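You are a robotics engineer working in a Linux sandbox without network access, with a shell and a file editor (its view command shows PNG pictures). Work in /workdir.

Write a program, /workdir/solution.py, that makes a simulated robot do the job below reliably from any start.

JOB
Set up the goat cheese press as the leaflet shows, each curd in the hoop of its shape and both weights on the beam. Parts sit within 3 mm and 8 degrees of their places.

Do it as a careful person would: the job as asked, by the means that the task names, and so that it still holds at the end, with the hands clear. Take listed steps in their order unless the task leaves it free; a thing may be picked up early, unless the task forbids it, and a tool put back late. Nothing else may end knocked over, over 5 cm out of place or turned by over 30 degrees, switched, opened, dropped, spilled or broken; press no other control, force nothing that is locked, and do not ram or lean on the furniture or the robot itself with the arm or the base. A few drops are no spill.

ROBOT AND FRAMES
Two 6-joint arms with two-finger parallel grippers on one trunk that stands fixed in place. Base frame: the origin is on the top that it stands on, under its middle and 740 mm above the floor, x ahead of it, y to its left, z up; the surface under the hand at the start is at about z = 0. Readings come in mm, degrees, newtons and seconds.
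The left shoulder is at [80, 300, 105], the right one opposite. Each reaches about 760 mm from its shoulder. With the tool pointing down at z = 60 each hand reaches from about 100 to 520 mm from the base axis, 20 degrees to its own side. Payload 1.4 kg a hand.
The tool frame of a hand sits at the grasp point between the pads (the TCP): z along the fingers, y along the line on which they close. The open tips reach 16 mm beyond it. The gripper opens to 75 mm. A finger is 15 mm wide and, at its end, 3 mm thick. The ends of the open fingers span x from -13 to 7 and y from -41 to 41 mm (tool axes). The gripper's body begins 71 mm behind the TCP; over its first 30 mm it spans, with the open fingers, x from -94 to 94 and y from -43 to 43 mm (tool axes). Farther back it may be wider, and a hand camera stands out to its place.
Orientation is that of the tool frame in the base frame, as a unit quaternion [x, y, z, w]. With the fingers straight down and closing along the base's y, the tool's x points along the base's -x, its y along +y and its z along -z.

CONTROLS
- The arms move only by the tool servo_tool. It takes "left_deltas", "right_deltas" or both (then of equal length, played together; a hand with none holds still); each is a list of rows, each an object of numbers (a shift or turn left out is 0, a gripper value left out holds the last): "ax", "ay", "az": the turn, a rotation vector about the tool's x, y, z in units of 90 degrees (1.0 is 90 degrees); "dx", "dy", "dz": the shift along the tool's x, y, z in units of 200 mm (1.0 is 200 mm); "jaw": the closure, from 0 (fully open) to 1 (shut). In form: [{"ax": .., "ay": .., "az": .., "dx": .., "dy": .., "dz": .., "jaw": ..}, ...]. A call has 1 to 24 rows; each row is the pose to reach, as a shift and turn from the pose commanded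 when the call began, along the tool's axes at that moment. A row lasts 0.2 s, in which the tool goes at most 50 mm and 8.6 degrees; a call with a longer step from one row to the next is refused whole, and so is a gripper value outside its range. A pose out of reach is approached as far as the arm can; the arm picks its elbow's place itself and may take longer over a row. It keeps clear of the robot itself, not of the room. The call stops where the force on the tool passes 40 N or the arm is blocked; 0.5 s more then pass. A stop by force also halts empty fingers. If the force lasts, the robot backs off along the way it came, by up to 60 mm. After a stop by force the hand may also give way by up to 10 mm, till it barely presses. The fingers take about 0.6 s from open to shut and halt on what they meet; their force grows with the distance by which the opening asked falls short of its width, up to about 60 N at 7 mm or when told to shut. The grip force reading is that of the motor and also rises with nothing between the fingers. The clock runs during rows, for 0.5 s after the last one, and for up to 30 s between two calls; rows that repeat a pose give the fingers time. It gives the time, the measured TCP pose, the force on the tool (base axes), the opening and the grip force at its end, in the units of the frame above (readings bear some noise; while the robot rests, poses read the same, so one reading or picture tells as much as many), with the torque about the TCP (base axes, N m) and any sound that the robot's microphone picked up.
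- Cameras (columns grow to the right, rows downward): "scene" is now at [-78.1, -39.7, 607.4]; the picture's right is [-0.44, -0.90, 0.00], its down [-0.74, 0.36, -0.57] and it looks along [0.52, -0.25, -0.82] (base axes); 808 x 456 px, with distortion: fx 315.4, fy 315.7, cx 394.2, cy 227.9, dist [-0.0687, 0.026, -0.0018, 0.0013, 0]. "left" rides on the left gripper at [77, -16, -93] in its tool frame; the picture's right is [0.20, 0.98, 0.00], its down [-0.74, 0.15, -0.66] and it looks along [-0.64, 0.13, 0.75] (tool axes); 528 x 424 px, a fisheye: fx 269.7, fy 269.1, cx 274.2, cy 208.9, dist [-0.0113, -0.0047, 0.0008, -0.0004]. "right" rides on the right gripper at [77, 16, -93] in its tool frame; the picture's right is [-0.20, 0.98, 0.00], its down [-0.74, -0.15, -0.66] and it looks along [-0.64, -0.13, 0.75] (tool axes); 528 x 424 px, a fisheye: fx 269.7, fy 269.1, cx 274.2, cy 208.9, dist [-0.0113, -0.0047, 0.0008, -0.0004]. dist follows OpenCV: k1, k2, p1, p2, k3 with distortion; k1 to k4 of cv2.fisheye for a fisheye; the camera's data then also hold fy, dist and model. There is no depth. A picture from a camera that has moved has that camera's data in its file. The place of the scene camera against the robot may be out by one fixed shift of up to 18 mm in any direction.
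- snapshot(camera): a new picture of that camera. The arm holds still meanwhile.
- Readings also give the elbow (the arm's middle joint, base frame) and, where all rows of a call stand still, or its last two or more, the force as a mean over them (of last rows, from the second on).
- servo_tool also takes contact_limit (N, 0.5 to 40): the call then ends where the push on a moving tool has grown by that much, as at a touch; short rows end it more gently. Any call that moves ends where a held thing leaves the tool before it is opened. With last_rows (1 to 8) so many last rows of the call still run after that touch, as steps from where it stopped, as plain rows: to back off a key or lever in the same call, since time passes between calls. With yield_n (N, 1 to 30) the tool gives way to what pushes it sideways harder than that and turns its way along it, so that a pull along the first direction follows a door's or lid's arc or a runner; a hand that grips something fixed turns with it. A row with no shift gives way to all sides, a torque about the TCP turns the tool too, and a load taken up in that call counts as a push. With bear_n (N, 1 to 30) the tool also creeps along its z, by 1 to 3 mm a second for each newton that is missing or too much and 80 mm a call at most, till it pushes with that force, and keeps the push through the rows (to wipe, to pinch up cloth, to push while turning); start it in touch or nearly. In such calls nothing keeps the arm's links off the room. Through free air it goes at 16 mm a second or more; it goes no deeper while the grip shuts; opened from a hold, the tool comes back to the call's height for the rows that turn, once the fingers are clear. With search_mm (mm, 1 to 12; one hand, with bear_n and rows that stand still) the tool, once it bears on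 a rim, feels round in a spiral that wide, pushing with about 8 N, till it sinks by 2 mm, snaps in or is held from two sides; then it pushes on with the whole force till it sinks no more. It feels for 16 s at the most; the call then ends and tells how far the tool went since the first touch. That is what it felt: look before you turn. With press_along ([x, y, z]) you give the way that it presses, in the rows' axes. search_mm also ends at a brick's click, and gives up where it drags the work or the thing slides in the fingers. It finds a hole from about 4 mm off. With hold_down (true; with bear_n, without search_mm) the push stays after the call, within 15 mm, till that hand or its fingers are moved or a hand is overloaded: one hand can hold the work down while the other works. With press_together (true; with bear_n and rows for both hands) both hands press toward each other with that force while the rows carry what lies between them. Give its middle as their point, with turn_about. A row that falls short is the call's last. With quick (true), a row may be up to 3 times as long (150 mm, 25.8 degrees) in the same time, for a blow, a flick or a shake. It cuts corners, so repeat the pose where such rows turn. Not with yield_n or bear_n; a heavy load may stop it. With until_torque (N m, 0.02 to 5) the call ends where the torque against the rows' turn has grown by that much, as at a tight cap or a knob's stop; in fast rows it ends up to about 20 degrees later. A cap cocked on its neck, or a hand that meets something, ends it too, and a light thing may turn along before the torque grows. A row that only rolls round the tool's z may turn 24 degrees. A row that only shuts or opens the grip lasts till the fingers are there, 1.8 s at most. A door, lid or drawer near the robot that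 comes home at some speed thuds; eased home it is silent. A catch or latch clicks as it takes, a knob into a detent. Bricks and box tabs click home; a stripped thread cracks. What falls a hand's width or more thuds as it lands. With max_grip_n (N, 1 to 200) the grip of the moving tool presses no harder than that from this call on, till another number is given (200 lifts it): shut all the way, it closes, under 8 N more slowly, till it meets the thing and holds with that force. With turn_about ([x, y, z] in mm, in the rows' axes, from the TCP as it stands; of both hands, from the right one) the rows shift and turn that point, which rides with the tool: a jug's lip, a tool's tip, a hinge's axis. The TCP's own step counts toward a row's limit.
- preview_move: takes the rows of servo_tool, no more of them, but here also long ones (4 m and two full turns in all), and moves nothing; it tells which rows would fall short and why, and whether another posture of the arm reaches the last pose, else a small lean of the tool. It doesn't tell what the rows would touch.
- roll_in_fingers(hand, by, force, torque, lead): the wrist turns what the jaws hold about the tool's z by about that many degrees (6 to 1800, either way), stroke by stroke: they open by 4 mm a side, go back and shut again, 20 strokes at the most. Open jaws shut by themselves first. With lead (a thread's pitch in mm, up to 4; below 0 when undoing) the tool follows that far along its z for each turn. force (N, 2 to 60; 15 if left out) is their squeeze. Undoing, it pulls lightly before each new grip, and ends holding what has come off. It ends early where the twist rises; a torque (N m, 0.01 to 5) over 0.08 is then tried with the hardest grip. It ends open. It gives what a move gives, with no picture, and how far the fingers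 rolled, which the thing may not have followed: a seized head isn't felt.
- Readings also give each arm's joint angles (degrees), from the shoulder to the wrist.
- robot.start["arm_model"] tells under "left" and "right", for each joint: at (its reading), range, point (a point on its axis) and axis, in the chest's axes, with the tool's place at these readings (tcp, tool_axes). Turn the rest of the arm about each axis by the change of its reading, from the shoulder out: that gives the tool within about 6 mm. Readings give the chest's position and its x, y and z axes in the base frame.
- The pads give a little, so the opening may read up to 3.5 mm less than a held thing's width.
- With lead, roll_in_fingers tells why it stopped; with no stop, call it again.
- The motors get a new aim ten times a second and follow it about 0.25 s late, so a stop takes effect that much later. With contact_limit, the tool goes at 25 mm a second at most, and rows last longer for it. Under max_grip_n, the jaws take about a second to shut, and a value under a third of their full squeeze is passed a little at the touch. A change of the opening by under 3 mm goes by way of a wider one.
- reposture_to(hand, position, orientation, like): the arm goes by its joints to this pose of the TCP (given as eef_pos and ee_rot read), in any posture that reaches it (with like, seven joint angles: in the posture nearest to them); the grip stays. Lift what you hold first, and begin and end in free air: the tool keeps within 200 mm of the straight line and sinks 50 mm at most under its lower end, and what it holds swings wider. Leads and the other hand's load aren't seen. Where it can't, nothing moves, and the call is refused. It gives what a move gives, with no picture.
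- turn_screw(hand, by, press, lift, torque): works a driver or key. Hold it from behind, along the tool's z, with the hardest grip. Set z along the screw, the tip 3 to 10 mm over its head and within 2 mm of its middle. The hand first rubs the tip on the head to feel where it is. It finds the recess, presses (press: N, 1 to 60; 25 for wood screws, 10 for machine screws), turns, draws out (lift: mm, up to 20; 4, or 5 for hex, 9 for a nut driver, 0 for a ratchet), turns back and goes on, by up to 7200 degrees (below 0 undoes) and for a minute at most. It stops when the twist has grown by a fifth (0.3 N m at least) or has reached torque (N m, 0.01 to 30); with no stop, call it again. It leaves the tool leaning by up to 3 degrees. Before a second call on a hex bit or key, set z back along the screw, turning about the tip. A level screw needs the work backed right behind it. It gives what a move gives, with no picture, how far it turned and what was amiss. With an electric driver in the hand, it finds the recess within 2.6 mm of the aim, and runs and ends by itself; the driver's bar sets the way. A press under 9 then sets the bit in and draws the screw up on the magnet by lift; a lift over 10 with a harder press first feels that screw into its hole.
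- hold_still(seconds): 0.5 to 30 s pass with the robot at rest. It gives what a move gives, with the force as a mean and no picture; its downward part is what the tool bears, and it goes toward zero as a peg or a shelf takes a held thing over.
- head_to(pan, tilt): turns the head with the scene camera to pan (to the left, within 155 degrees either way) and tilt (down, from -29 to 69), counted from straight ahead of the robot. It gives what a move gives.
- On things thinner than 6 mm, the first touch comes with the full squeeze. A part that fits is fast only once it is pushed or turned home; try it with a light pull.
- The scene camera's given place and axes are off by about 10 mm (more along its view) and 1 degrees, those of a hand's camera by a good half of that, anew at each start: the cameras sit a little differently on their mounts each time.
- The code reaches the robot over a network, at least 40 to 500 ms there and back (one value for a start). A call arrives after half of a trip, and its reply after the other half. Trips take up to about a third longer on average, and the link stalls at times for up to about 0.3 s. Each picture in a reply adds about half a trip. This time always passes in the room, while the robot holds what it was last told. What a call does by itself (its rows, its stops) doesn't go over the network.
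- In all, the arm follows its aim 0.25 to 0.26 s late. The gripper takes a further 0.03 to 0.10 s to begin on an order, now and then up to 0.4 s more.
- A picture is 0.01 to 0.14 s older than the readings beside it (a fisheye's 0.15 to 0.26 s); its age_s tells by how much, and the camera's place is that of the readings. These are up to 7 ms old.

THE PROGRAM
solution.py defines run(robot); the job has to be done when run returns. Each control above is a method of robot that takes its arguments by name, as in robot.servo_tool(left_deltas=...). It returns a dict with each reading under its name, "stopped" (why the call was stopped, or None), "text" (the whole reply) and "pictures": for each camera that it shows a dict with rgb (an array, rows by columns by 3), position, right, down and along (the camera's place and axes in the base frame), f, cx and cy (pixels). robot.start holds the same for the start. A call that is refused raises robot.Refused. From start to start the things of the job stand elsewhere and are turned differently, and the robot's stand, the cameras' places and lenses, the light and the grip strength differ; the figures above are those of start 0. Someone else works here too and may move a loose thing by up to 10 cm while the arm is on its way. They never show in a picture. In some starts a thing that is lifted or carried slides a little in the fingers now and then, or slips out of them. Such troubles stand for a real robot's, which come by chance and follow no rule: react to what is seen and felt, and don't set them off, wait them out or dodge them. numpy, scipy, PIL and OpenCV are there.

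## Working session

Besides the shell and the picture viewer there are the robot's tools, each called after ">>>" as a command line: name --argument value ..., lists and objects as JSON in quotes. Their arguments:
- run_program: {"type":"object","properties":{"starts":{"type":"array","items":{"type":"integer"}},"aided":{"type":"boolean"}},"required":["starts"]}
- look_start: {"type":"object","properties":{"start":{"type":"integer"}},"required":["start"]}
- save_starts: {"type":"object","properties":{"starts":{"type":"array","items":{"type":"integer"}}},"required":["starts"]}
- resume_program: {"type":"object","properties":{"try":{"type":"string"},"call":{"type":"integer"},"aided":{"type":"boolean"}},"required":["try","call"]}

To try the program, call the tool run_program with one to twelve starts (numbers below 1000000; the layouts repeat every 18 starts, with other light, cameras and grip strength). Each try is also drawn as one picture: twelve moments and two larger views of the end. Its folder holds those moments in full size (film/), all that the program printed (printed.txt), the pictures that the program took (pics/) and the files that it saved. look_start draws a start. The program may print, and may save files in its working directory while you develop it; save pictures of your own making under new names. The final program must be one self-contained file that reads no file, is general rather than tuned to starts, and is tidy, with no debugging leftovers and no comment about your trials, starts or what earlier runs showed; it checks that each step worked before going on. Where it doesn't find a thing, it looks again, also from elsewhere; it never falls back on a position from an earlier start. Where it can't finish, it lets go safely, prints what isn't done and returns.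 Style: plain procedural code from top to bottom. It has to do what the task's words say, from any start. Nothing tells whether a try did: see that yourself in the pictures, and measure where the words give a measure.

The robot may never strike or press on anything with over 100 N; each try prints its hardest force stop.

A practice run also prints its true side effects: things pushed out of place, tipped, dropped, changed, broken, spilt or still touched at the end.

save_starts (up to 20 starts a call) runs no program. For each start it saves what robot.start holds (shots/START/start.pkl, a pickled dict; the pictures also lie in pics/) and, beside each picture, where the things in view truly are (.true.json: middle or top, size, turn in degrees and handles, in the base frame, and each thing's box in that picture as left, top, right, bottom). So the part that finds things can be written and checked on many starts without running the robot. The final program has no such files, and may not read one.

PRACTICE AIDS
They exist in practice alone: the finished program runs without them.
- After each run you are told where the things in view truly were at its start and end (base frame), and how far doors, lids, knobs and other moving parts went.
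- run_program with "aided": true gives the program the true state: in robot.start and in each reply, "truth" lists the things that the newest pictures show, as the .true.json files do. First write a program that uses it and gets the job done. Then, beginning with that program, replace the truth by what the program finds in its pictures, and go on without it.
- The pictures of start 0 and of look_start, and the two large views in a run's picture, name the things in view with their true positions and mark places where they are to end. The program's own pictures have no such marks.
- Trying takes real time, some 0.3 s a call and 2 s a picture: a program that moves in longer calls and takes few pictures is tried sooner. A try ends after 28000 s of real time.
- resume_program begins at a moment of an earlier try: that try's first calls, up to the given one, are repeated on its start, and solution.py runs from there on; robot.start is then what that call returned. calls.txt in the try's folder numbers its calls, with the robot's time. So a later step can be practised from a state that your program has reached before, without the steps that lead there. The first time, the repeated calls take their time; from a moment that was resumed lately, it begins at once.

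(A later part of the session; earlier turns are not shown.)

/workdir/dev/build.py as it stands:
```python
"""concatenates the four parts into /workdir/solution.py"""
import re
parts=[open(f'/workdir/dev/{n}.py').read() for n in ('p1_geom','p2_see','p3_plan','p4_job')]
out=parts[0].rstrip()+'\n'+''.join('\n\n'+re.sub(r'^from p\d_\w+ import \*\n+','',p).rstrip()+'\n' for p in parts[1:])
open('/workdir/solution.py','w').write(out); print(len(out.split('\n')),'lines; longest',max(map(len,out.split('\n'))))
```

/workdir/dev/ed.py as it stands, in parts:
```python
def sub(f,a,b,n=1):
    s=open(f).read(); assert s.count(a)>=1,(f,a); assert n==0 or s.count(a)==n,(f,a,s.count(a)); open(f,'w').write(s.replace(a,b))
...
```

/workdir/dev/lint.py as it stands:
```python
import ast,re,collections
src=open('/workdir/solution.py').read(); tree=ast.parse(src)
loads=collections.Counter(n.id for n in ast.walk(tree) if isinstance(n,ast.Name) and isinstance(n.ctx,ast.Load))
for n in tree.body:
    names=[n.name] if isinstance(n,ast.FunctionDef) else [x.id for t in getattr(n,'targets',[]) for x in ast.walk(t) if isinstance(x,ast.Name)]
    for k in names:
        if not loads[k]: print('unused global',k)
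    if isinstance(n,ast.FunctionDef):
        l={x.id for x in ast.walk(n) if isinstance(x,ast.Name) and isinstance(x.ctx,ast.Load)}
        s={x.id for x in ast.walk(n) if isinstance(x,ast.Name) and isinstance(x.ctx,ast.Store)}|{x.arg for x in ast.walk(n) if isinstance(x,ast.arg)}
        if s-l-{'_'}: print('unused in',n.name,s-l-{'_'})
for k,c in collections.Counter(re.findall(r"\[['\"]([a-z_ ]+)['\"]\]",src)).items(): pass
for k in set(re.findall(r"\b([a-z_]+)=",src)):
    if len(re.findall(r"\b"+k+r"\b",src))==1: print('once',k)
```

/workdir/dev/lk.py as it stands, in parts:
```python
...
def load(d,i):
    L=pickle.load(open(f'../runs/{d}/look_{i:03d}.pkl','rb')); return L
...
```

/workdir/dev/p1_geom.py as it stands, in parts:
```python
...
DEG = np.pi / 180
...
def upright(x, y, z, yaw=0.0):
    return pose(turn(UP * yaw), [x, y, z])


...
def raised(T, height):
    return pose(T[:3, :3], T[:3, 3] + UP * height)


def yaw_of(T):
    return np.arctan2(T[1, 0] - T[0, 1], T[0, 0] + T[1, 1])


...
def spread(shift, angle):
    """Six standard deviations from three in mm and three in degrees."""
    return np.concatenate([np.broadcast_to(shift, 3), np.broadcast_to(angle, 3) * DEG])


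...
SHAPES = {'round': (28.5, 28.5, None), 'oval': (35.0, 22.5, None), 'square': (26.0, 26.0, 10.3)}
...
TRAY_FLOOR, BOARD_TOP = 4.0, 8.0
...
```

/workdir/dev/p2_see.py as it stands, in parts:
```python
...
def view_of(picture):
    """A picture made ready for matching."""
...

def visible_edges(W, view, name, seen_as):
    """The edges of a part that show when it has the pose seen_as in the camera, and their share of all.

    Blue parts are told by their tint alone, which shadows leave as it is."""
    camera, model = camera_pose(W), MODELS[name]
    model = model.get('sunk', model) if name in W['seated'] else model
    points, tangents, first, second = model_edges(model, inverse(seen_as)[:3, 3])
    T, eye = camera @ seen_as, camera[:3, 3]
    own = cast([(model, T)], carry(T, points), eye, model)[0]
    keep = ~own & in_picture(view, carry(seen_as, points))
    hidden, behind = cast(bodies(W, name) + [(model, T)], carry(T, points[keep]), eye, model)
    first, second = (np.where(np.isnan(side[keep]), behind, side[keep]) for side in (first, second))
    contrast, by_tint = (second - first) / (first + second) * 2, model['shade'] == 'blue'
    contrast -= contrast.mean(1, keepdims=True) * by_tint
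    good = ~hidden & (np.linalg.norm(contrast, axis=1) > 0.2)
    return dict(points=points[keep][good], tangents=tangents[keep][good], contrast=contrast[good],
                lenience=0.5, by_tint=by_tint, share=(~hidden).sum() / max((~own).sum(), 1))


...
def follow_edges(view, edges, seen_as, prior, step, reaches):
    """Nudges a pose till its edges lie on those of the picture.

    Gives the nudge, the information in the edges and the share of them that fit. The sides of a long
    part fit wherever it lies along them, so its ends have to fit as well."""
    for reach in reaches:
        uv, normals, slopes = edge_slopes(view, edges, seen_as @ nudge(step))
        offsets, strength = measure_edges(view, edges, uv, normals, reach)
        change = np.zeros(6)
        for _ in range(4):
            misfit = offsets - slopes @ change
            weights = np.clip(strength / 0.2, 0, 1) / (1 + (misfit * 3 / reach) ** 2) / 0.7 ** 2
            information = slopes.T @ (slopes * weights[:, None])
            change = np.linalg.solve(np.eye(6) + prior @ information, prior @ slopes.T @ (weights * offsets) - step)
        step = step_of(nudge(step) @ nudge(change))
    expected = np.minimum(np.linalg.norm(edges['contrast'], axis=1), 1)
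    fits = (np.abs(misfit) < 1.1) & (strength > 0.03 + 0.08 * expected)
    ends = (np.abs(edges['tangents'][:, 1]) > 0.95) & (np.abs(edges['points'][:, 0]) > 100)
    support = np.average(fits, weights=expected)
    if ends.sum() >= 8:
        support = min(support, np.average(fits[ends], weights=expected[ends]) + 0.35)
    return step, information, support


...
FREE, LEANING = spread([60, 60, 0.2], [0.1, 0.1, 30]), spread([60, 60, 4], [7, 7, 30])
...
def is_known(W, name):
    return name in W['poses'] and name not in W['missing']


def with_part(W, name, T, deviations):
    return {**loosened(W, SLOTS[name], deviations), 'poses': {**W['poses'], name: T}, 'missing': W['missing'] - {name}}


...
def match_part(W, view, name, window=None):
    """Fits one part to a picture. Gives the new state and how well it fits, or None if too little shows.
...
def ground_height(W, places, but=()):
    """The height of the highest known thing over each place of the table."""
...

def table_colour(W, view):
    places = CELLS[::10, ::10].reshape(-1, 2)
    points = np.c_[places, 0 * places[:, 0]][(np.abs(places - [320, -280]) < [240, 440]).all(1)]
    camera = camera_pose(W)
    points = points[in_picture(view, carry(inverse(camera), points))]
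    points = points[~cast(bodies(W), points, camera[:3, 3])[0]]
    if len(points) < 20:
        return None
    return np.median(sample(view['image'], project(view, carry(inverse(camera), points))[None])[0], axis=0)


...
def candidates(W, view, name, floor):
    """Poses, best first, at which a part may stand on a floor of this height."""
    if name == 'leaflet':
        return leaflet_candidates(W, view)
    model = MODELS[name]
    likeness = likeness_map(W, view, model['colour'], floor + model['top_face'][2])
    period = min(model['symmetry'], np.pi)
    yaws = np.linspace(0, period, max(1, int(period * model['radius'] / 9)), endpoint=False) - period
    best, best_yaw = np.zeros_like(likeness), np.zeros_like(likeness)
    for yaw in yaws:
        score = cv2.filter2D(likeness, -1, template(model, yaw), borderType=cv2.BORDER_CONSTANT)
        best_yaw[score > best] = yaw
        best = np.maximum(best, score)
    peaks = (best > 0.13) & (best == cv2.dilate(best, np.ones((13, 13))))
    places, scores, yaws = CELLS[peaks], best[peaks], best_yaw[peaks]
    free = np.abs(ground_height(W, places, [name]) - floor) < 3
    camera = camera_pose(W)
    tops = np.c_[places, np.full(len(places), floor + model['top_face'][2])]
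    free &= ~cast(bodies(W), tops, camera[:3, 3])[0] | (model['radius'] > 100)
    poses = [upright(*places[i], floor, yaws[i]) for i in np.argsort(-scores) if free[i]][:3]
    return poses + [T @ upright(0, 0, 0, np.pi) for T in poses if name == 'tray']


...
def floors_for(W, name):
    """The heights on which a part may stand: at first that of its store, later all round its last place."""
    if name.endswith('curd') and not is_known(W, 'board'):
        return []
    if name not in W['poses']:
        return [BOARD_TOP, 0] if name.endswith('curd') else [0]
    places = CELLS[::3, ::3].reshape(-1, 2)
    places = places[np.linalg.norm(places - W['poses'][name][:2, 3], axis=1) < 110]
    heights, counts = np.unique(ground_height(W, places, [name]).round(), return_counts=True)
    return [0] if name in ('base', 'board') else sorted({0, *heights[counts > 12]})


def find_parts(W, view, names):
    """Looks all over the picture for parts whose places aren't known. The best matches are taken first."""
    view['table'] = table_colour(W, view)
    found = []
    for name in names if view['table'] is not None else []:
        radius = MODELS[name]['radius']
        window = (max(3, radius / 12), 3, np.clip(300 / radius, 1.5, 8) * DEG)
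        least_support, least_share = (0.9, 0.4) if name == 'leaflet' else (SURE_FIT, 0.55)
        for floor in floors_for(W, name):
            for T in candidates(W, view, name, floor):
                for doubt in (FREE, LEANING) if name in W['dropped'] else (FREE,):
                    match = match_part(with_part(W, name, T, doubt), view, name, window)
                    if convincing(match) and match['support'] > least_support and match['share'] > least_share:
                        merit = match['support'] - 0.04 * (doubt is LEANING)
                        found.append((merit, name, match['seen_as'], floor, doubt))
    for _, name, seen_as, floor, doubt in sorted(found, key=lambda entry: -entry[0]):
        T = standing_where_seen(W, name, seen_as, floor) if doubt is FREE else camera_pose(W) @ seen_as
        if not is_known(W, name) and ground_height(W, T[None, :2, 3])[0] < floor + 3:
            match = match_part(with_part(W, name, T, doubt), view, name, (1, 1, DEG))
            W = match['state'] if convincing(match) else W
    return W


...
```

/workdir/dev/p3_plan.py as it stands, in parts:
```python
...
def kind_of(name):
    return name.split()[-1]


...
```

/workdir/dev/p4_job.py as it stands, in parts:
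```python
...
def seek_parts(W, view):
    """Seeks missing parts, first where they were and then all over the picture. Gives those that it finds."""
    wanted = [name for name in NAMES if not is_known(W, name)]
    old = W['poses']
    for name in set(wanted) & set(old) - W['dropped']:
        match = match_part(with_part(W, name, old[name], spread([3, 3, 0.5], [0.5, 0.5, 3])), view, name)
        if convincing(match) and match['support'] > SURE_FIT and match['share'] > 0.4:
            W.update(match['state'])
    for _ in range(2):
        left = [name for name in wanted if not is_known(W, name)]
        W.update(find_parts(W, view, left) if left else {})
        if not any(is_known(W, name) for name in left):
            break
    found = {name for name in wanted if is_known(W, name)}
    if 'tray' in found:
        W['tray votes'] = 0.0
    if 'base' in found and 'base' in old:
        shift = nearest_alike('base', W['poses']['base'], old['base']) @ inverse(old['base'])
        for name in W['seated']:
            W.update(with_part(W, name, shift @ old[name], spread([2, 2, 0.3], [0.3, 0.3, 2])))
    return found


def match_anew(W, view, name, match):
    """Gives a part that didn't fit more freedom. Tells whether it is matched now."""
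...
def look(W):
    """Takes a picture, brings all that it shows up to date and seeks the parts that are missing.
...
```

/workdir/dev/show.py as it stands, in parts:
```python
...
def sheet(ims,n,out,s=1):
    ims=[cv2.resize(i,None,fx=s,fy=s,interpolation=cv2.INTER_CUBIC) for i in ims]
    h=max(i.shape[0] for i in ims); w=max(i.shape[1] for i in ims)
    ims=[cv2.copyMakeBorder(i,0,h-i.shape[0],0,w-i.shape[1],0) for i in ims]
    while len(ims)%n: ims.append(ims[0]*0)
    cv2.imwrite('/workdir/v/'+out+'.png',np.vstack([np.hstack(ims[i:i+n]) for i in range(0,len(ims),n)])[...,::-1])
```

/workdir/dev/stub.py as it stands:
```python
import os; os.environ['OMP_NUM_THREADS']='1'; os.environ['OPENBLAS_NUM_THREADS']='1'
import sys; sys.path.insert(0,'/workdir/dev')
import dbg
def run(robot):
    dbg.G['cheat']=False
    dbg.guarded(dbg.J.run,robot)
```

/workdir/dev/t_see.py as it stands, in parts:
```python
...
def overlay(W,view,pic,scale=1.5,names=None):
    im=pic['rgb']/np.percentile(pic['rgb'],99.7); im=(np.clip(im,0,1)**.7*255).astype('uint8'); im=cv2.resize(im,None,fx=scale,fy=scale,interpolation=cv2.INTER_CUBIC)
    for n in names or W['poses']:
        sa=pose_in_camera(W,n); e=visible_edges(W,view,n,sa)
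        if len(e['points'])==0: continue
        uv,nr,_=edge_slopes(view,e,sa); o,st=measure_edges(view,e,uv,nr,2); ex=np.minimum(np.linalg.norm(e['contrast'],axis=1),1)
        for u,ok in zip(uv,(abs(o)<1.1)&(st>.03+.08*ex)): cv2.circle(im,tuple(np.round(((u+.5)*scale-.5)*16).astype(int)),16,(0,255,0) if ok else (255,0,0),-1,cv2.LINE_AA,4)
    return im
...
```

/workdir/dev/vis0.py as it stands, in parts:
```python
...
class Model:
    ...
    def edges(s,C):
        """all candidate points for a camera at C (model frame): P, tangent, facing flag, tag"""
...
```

```bash
cd /workdir/dev; cat ed.py; cat > t_board2.py <<'EOF'
from t_plan import *
import p4_job as J
d,show=sys.argv[1],[int(x) for x in sys.argv[2].split(',')]
W=None; ims=[]
for i in range(1,max(show)+1):
    L=pickle.load(open(f'../runs/{d}/look_{i:03d}.pkl','rb')); W=W or L['pre']; W.setdefault('failed',[])
    class R:
        def snapshot(s,camera): return {'pictures':{'right':L['pic']}}
    W['robot']=R(); J.look(W); v=view_of(L['pic']); v['table']=table_colour(W,v)
    if i in show:
        V={**W,'missing':W['missing']|{'board'}}
        print(i,is_known(W,'board'),[ (t['name'],np.round(t['centre'])) for t in L['truth'] if 'board' in t['name'] or 'curd' in t['name']])
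        for T in candidates(V,v,'board',0):
            m=match_part(with_part(V,'board',T,FREE),v,'board',(11,3,2.3*DEG))
            print('   cand',T[:2,3].round(),round(yaw_of(T)/DEG),m and (round(m['support'],2),round(m['share'],2),m['state']['poses']['board'][:2,3].round()))
        ims.append(overlay(W,v,L['pic'],1.0,[k for k in W['poses'] if k=='board' or 'curd' in k]))
sheet(ims,3,'a')
EOF
OMP_NUM_THREADS=1 python3 t_board2.py 012_start7 1,5,6,7,8,9
```

```text
def sub(f,a,b,n=1):
    s=open(f).read(); assert s.count(a)>=1,(f,a); assert n==0 or s.count(a)==n,(f,a,s.count(a)); open(f,'w').write(s.replace(a,b))
def between(f,a,b,new):
    s=open(f).read(); i=s.index(a); j=s.index(b,i+1) if b else len(s); open(f,'w').write(s[:i]+new+s[j:])
1 True [('round curd', array([ 428., -733.,   23.])), ('oval curd', array([ 510., -711.,   23.])), ('square curd', array([ 345., -754.,   23.]))]
   cand [ 432. -735.] -160 (np.float64(0.96), np.float64(0.57), array([ 435., -736.]))
   cand [ 508. -708.] -160 (np.float64(1.0), np.float64(0.73), array([ 477., -720.]))
   cand [590. -65.] -86 (np.float64(0.51), np.float64(0.9), array([600., -68.]))
5 True [('round curd', array([ 428., -733.,   23.])), ('oval curd', array([ 510., -711.,   23.]))]
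6 False [('round curd', array([ 428., -733.,   23.])), ('oval curd', array([ 510., -711.,   23.])), ('square curd', array([ 345., -754.,   23.]))]
   cand [ 410. -732.] -164 (np.float64(0.35), np.float64(0.62), array([ 425., -729.]))
7 False [('round curd', array([ 428., -733.,   23.])), ('oval curd', array([ 510., -711.,   23.])), ('square curd', array([ 345., -754.,   23.]))]
   cand [ 398. -740.] -164 (np.float64(0.5), np.float64(0.67), array([ 407., -740.]))
   cand [ 485. -712.] -160 (np.float64(0.79), np.float64(0.65), array([ 458., -723.]))
   cand [ 522. -700.] -160 (np.float64(0.55), np.float64(0.67), array([ 521., -702.]))
8 True [('round curd', array([ 428., -733.,   23.])), ('oval curd', array([ 510., -711.,   23.])), ('square curd', array([ 345., -754.,   23.]))]
   cand [ 415. -735.] -160 (np.float64(0.94), np.float64(0.57), array([ 412., -736.]))
   cand [ 502. -705.] -160 (np.float64(0.35), np.float64(0.82), array([ 497., -708.]))
   cand [ 322. -768.] -160 (np.float64(0.92), np.float64(0.32), array([ 324., -765.]))
9 True [('round curd', array([ 428., -733.,   23.])), ('oval curd', array([ 510., -711.,   23.]))]
```

View /workdir/v/a.png

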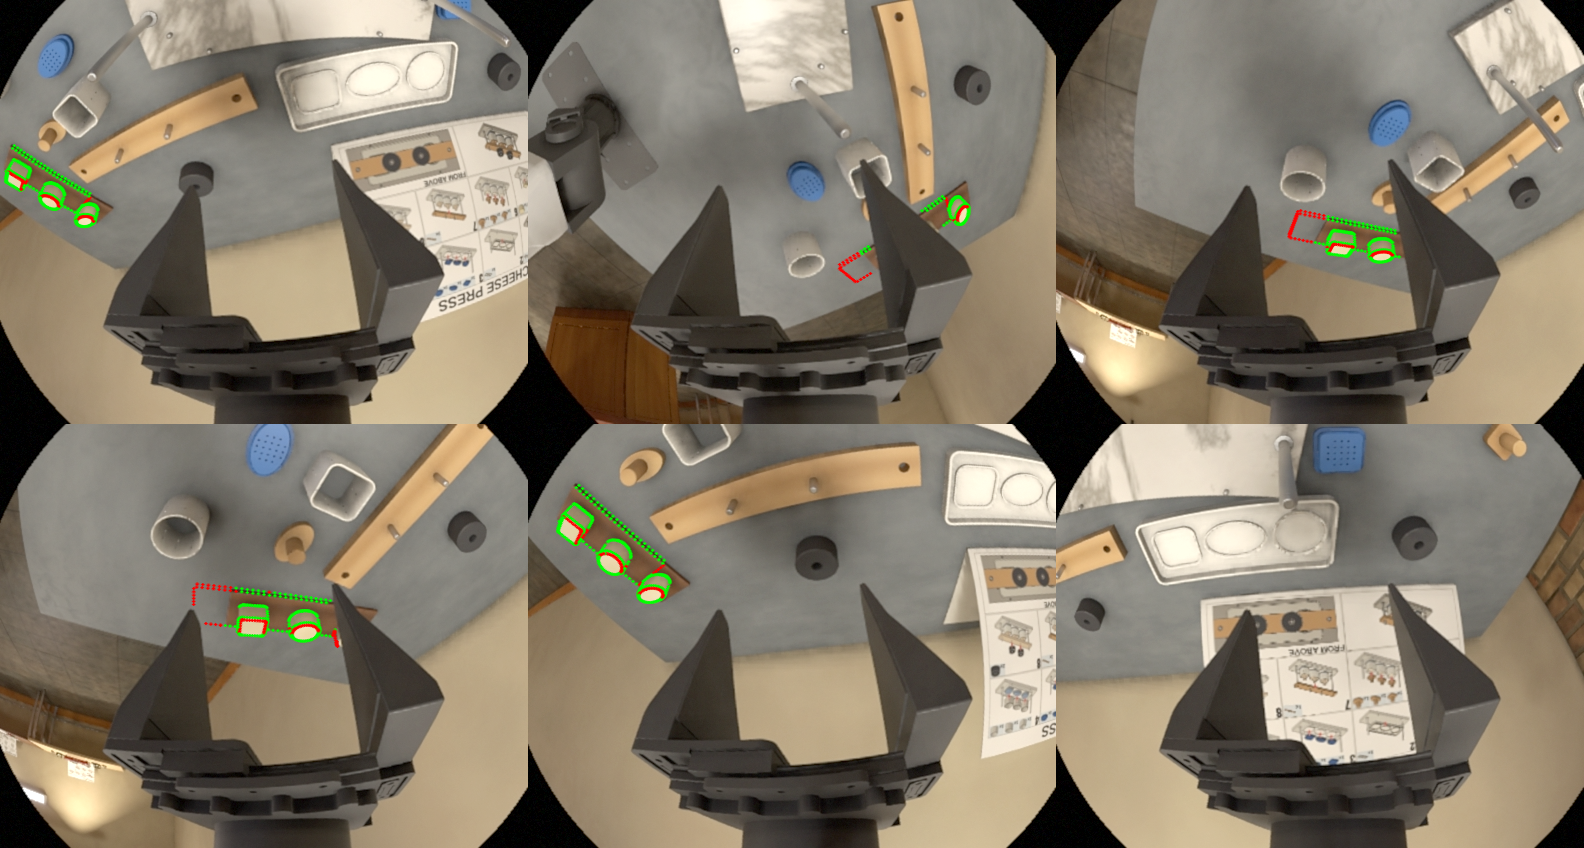

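```bash
cd /workdir/dev; cp p2_see.py old3/p2_see_pre_board.py; cat > e1.py <<'EOF'
from ed import *
sub('p2_see.py','''def visible_edges(W, view, name, seen_as):
    """The edges of a part that show when it has the pose seen_as in the camera, and their share of all.

    Blue parts are told by their tint alone, which shadows leave as it is."""''','''def at_ends(points, tangents):
    """Which edge points lie on the ends of a long part."""
    return (np.abs(tangents[:, 1]) > 0.95) & (np.abs(points[:, 0]) > 100)


def visible_edges(W, view, name, seen_as):
    """The edges of a part that show when it has the pose seen_as in the camera, and their share of all.

    Blue parts are told by their tint alone, which shadows leave as it is. The plain board has no share
    in a picture that shows neither of its ends."""''')
sub('p2_see.py','''    return dict(points=points[keep][good], tangents=tangents[keep][good], contrast=contrast[good],
                lenience=0.5, by_tint=by_tint, share=(~hidden).sum() / max((~own).sum(), 1))''','''    points, tangents, share = points[keep][good], tangents[keep][good], (~hidden).sum() / max((~own).sum(), 1)
    share *= name != 'board' or at_ends(points, tangents).sum() >= 8
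    return dict(points=points, tangents=tangents, contrast=contrast[good], lenience=0.5, by_tint=by_tint, share=share)''')
sub('p2_see.py','''    ends = (np.abs(edges['tangents'][:, 1]) > 0.95) & (np.abs(edges['points'][:, 0]) > 100)
''','''    ends = at_ends(edges['points'], edges['tangents'])
''')
sub('p2_see.py','''    return poses + [T @ upright(0, 0, 0, np.pi) for T in poses if name == 'tray']''','''    others = {'tray': [upright(0, 0, 0, np.pi)], 'board': [upright(-35, 0, 0), upright(35, 0, 0)]}
    return poses + [T @ other for T in poses for other in others.get(name, [])]''')
EOF
python3 e1.py; export OMP_NUM_THREADS=1; python3 t_board2.py 012_start7 1,5,6,7,8 | grep -v cand; (time python3 t_search.py '../runs/01[23]_start*') > /tmp/s1.txt 2>&1 &
python3 t_search.py '../runs/017_start*' > /tmp/s2.txt 2>&1; wait; cat /tmp/s1.txt /tmp/s2.txt
```

```text
1 True [('round curd', array([ 428., -733.,   23.])), ('oval curd', array([ 510., -711.,   23.])), ('square curd', array([ 345., -754.,   23.]))]
5 True [('round curd', array([ 428., -733.,   23.])), ('oval curd', array([ 510., -711.,   23.]))]
6 True [('round curd', array([ 428., -733.,   23.])), ('oval curd', array([ 510., -711.,   23.])), ('square curd', array([ 345., -754.,   23.]))]
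7 True [('round curd', array([ 428., -733.,   23.])), ('oval curd', array([ 510., -711.,   23.])), ('square curd', array([ 345., -754.,   23.]))]
8 True [('round curd', array([ 428., -733.,   23.])), ('oval curd', array([ 510., -711.,   23.])), ('square curd', array([ 345., -754.,   23.]))]
012_start0 6/6 board@ 5 unknown [] worst sh 2.3 [-84.   1.  85.]
012_start3 6/6 board@ 5 unknown [] worst oh 2.7 [  0.  85. -85.]
012_start5 6/6 board@ 5 unknown [] worst fw 502.3 [-85.   0.  86.]
012_start6 6/12 board@ 5 unknown [] worst oh 1.9 [-83.  86.   1.]
012_start7 7/12 board@ 1 unknown [] worst oc 2.0 [-86.  -1.  85.]
012_start8 7/12 board@ 6 unknown [] worst sc 1.6 [-85.   0.  85.]
013_start19 6/6 board@ 1 unknown [] worst rh 1.9 [-86.  -1.  84.]
013_start27 7/7 board@ 6 unknown [] worst fw 482.1 [ 86.   1. -84.]
013_start28 7/12 board@ 5 unknown [] worst sw 415.3 [ -1. -86.  84.]
013_start29 5/5 board@ 1 unknown [] worst sc 2.4 [ -1. -85.  86.]
013_start30 12/12 board@ 5 unknown ['board', 'oval curd'] worst fw 469.4 [ 56. 138.]
013_start31 6/12 board@ 1 unknown [] worst rh 2.2 [-84.   0.  85.]

real	4m41.837s
user	4m37.681s
sys	0m1.477s
017_start32 6/6 board@ 5 unknown [] worst fw 421.8 [ -1.  85. -86.]
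017_start41 7/7 board@ 5 unknown [] worst fw 502.4 [-85.  85.   0.]
017_start42 6/6 board@ 1 unknown [] worst oh 1.6 [-84.   1.  86.]
017_start43 7/7 board@ 1 unknown [] worst oh 1.8 [-85.   0.  86.]
017_start44 6/6 board@ 5 unknown [] worst rh 2.0 [  0.  85. -85.]
017_start45 7/7 board@ 5 unknown [] worst fw 482.0 [ 86.   1. -84.]
017_start46 7/7 board@ 5 unknown [] worst sw 414.9 [-86.  -1.  84.]
017_start47 5/6 board@ 1 unknown [] worst sc 2.0 [-85.  -0.  86.]
017_start48 7/7 board@ 5 unknown ['board', 'oval curd'] worst fw 468.5 [ 55. 140.]
017_start49 6/6 board@ 1 unknown [] worst rh 2.5 [-84.   0.  85.]
017_start50 10/10 board@ 5 unknown [] worst sw 3.1 [ -1. -86.  85.]
017_start51 10/10 board@ 5 unknown [] worst rh 2.2 [-83.   1.  86.]cp: cannot create regular file 'old3/p2_see_pre_board.py': No such file or directory
```

```bash
cd /workdir/dev; grep -n "at_ends" p2_see.py; ls /workdir /workdir/old3 2>/dev/null | head -40; export OMP_NUM_THREADS=1; python3 t_board2.py 017_start48 1,4,5,6,7
```

```text
97:def at_ends(points, tangents):
119:    share *= name != 'board' or at_ends(points, tangents).sum() >= 8
200:    ends = at_ends(edges['points'], edges['tangents'])
/workdir:
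dev
old2
old3
pics
runs
shots
solution.py
start0
v

/workdir/old3:
p1_geom.py
p2_see.py
p3_plan.py
p4_job.py
solution_015.py
solution_016.py
1 False [('round curd', array([ 280., -727.,   23.])), ('oval curd', array([ 365., -729.,   23.])), ('square curd', array([ 195., -726.,   23.]))]
   cand [ 295. -728.] 180 (np.float64(0.93), np.float64(0.46), array([ 295., -730.]))
   cand [ 420. -728.] 180 (np.float64(0.35), np.float64(0.8), array([ 403., -726.]))
   cand [ 442. -728.] 180 (np.float64(0.36), np.float64(0.87), array([ 432., -726.]))
   cand [ 330. -728.] 180 (np.float64(0.35), np.float64(0.52), array([ 314., -729.]))
   cand [ 260. -727.] 180 (np.float64(0.68), np.float64(0.33), array([ 252., -731.]))
   cand [ 455. -728.] 180 (np.float64(0.34), np.float64(0.97), array([ 447., -725.]))
   cand [ 385. -727.] 180 (np.float64(0.35), np.float64(0.7), array([ 370., -728.]))
   cand [ 477. -728.] 180 (np.float64(0.34), np.float64(0.97), array([ 451., -725.]))
   cand [ 408. -727.] 180 (np.float64(0.35), np.float64(0.78), array([ 399., -727.]))
4 False [('round curd', array([ 280., -727.,   23.])), ('oval curd', array([ 365., -729.,   23.])), ('square curd', array([ 195., -726.,   23.]))]
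5 True [('round curd', array([ 280., -727.,   23.])), ('oval curd', array([ 365., -729.,   23.])), ('square curd', array([ 195., -726.,   23.]))]
   cand [ 220. -718.] 180 (np.float64(0.35), np.float64(0.58), array([ 230., -719.]))
   cand [ 322. -718.] 180 (np.float64(0.87), np.float64(0.45), array([ 325., -719.]))
   cand [ 300. -800.] -90 (np.float64(0.6), np.float64(0.46), array([ 301., -801.]))
   cand [ 255. -718.] 180 (np.float64(0.99), np.float64(0.5), array([ 267., -719.]))
   cand [ 185. -717.] 180 (np.float64(0.35), np.float64(0.62), array([ 210., -719.]))
   cand [ 357. -718.] 180 (np.float64(0.95), np.float64(0.0), array([ 327., -718.]))
   cand [ 288. -717.] 180 (np.float64(1.0), np.float64(0.0), array([ 289., -719.]))
   cand [ 300. -765.] -90 (np.float64(0.46), np.float64(0.6), array([ 297., -801.]))
   cand [ 300. -835.] -90 (np.float64(0.6), np.float64(0.46), array([ 302., -801.]))
6 False [('round curd', array([ 280., -727.,   23.])), ('oval curd', array([ 365., -729.,   23.])), ('square curd', array([ 195., -726.,   23.]))]
   cand [ 232. -718.] 180 (np.float64(0.46), np.float64(0.79), array([ 234., -718.]))
   cand [ 335. -718.] 180 (np.float64(0.35), np.float64(0.76), array([ 317., -719.]))
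   cand [ 372. -382.] -98 (np.float64(0.0), np.float64(0.0), array([ 374., -383.]))
   cand [ 267. -718.] 180 (np.float64(0.89), np.float64(0.81), array([ 264., -718.]))
   cand [ 198. -717.] 180 (np.float64(0.56), np.float64(0.78), array([ 211., -718.]))
   cand [ 370. -718.] 180 (np.float64(0.35), np.float64(0.87), array([ 339., -719.]))
   cand [ 300. -717.] 180 (np.float64(0.41), np.float64(0.71), array([ 292., -718.]))
   cand [ 377. -348.] -98 (np.float64(0.0), np.float64(0.0), array([ 376., -348.]))
   cand [ 368. -417.] -98 (np.float64(0.0), np.float64(0.46), array([ 368., -418.]))
7 False [('round curd', array([ 280., -727.,   23.])), ('oval curd', array([ 365., -729.,   23.])), ('square curd', array([ 195., -726.,   23.]))]
   cand [ 220. -715.] 180 (np.float64(0.52), np.float64(0.89), array([ 219., -716.]))
   cand [ 320. -715.] 180 (np.float64(0.35), np.float64(0.86), array([ 310., -716.]))
   cand [ 122. -715.] 180 (np.float64(0.35), np.float64(0.86), array([ 137., -716.]))
   cand [ 255. -715.] 180 (np.float64(0.95), np.float64(0.91), array([ 264., -716.]))
   cand [ 185. -715.] 180 (np.float64(0.56), np.float64(0.89), array([ 208., -716.]))
   cand [ 355. -715.] 180 (np.float64(0.35), np.float64(0.95), array([ 333., -716.]))
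   cand [ 285. -715.] 180 (np.float64(0.95), np.float64(0.91), array([ 264., -716.]))
   cand [ 157. -715.] 180 (np.float64(0.46), np.float64(0.86), array([ 166., -716.]))
   cand [  88. -715.] 180 (np.float64(0.33), np.float64(0.88), array([ 113., -716.]))
```

```bash
cd /workdir/dev; cat > e2.py <<'EOF'
from ed import *
sub('p2_see.py','''def table_colour(W, view):''','''def floor_under(W, name, places):
    """The height of the ground for a part at each place, without the part itself and what it carries."""
    riders = {'base': W['seated'], 'board': [shape + ' curd' for shape in SHAPES]}
    return ground_height(W, places, [name, *riders.get(name, [])])


def table_colour(W, view):''')
sub('p2_see.py','''    free = np.abs(ground_height(W, places, [name]) - floor) < 3''','''    free = np.abs(floor_under(W, name, places) - floor) < 3''')
sub('p2_see.py','''    heights, counts = np.unique(ground_height(W, places, [name]).round(), return_counts=True)''','''    heights, counts = np.unique(floor_under(W, name, places).round(), return_counts=True)''')
sub('p2_see.py','''        if not is_known(W, name) and ground_height(W, T[None, :2, 3])[0] < floor + 3:''','''        if not is_known(W, name) and floor_under(W, name, T[None, :2, 3])[0] < floor + 3:''')
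sub('p4_job.py','''            W.update(with_part(W, name, shift @ old[name], spread([2, 2, 0.3], [0.3, 0.3, 2])))
    return found''','''            W.update(with_part(W, name, shift @ old[name], spread([2, 2, 0.3], [0.3, 0.3, 2])))
    for name, T in old.items() if 'board' in found else ():
        if kind_of(name) == 'curd' and name != W['held'] and T[2, 3] < 3 < floor_under(W, name, T[None, :2, 3])[0]:
            W.update(with_part(W, name, raised(T, BOARD_TOP), FREE * [0.15, 0.15, 1, 1, 1, 0.2]))
    return found''')
EOF
python3 e2.py; export OMP_NUM_THREADS=1; python3 t_search.py '../runs/013_start30' & python3 t_search.py '../runs/017_start48'; wait
```

```text
017_start48 6/7 board@ 5 unknown [] worst fw 471.7 [ -2.  82. -86.]
013_start30 10/12 board@ 5 unknown [] worst fw 472.1 [ -0.  85. -85.]
```

```bash
cd /workdir/dev; python3 build.py; python3 lint.py | grep -v once; cp ../solution.py ../old3/solution_018.py; cp stub.py ../solution.py; cat dbg.py; df -h /workdir | tail -1; du -sh ../runs
```

```text
1827 lines; longest 120
unused global run
"""dev wrapper: logs calls, pickles states and pictures"""
import os,time,pickle,traceback,functools
import p4_job as J
from p4_job import *
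from t_see import short,err,TN
LOG=open('dbg.txt','w',buffering=1); G=dict(all={},n=0,pic=0,truth={},t0=time.time(),t=0)
def say(*a): print(*a,file=LOG)
def f(a,d=1): return '['+' '.join(f'{x:.{d}f}' for x in np.ravel(a))+']'
def dump(W): return {k:v for k,v in W.items() if k!='robot'}
class Proxy:
    def __init__(s,r): s.r=r; s.start=r.start; s.Refused=r.Refused
    def __getattr__(s,k):
        def call(**kw):
            out=getattr(s.r,k)(**kw); G['n']+=1; G['t']=out.get('t',G['t'])
            if out.get('truth'): G['truth']=out['truth']; G['all'].update({t['name']:t for t in out['truth']})
            if k=='snapshot': G['last']=out['pictures'].get('right')
            elif 'right_deltas' in kw:
                rows=kw['right_deltas']; r=rows[-1]; o={a:b for a,b in kw.items() if a!='right_deltas'}
                say(f"  #{G['n']} t{G['t']:.0f} {len(rows)}r {np.linalg.norm([r.get(a,0)*200 for a in('dx','dy','dz')]):.1f}mm",r.get('jaw',''),o or '','->',f(out['right_eef_pos']),'F',f(out['right_force']),'op',out['right_opening'],out['right_gripper_force'],'STOP '+str(out['stopped'])[:150] if out['stopped'] else '',*[l[:260].replace('right hand out of reach, approached as far as the arm can','REACH') for l in out['text'].split('\n') if any(w in l.lower() for w in('sound','short','heard','thud','click'))])
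            return out
        return call
def wrap_(name,after=None):
    fn=getattr(J,name)
    @functools.wraps(fn)
    def g(W,*a,**k):
        if after is None: say(f"{name} {a[0] if a and isinstance(a[0],str) else ''} (call {G['n']}, real {time.time()-G['t0']:.0f}s)")
        if name=='put_in_place': pickle.dump(dump(W),open(f"state_{G['n']}.pkl",'wb'))
        pre=pickle.dumps(dump(W)) if name=='look' else None
        out=fn(W,*a,**k)
        if after: after(W,out,pre,a)
        else: say(f"{name} -> {out}")
        return out
    setattr(J,name,g)
_fp=J.follow_parts
def fp(W,view):
    out=_fp(W,view); G['ms']=out[1]; return out
J.follow_parts=fp
def after_look(W,out,pre,a):
    G['pic']+=1; pickle.dump(dict(pre=pickle.loads(pre),post=dump(W),pic=G['last'],truth=G['truth'],args=a),open(f"look_{G['pic']:03d}.pkl",'wb'))
    s=' '.join(f"{short(n)}{'' if convincing(m) else '+' if n in out else '!'}{m['support']*100:.0f}/{m['surprise']:.0f}" for n,m in G['ms'].items() if m)
    new=[short(n) for n in out if n not in G['ms']]
    say(f" L{G['pic']} {s}",'new '+','.join(new) if new else '','MISSING '+str(W['missing']) if W['missing'] else '','play',f(W['play'][:3]),f"tool {f(tool_pose(W)[:3,3])}")
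    n=G.get('name')
    if n and is_known(W,n) and is_known(W,'base') and (W['held'] or n in W['seated']):
        T=part_pose(W,n); S=J.seat_of(W,n); s=f"    {short(n)} vs seat {f(T[:3,3]-S[:3,3])} {f(J.seat_error(W,n)[2:])}"
        if W['held']: s+=f" inhand {f(W['poses'][n][:3,3])} {f(turn_of(W['poses'][n][:3,:3]@G['R0'].T)/DEG) if 'R0' in G else ''}"; G.setdefault('R0',W['poses'][n][:3,:3])
        e,b=err(W,n,G['truth']) if G['truth'] else None,err(W,'base',G['truth']) if G['truth'] else None
        if e is not None: t=min([t for t in G['truth'] if t['name']==TN[n]],key=lambda t:np.linalg.norm(T[:2,3]-t['centre'][:2])); s+=f" | truth z {t['foot_top_z']} tilt {t['tilt']} err {f(e-(b if b is not None else 0))}"
        say(s)
    if not W['held']: G.pop('R0',None)
wrap_('look',after_look)
for n in ('put_in_place','pick_up','set_in_seat','set_aside','lose','travel','close_on','line_up','inspect'): wrap_(n)
_pp=J.put_in_place
def pp(W,name):
    G['name']=name; out=_pp(W,name); out or print('FAILED TRY',name,f"call {G['n']}"); return out
J.put_in_place=pp
def true_error(W,n):
    tr={}
    for t in G['all'].values(): tr.setdefault(t['name'],[]).append(t)
    T=part_pose(W,n); t=min([t for t in G['truth'] if t['name']==TN[n]] or tr[TN[n]],key=lambda t:np.linalg.norm(T[:2,3]-t['centre'][:2])); b=tr[TN['base']][-1]
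    B=upright(*b['centre'][:2],0,b['yaw']*DEG); k=kind_of(n); c=carry(inverse(B),np.array([t['centre']]))[0]
    u=RING_PLACES[n.split()[0]] if k in J.STACK else np.sign(c[0])*45 if k=='weight' else 0
    z=26+J.STACK[k] if k in J.STACK else {'tray':22,'beam':111,'weight':127}[k]; sy=MODELS[n]['symmetry']
    return np.array([c[0]-u,c[1],t['foot_top_z'][0]-z,t['tilt'],wrap((t['yaw']-b['yaw'])*DEG,sy)/DEG if sy else 0])
_is=J.is_seated
def is_(W,n):
    out=_is(W,n)
    if not G['truth'] or n not in W['seated']: return out
    e=true_error(W,n); ok=np.hypot(*e[:2])<3.6 and abs(e[2])<2.2 and e[3]<3
    say(f"SEATED? {n} est {out} {f(J.seat_error(W,n))} true {ok} {f(e)}")
    return ok if G.get('cheat') else out
J.is_seated=is_
def guarded(fn,robot):
    try: fn(Proxy(robot))
    except Exception: say(traceback.format_exc()); print(traceback.format_exc()[-700:])
    print('real',round(time.time()-G['t0']),'sim',G['t'],'calls',G['n'],'looks',G['pic'])
/dev/vda        252G  7.4G   74G  10% /
5.9G	../runs
```

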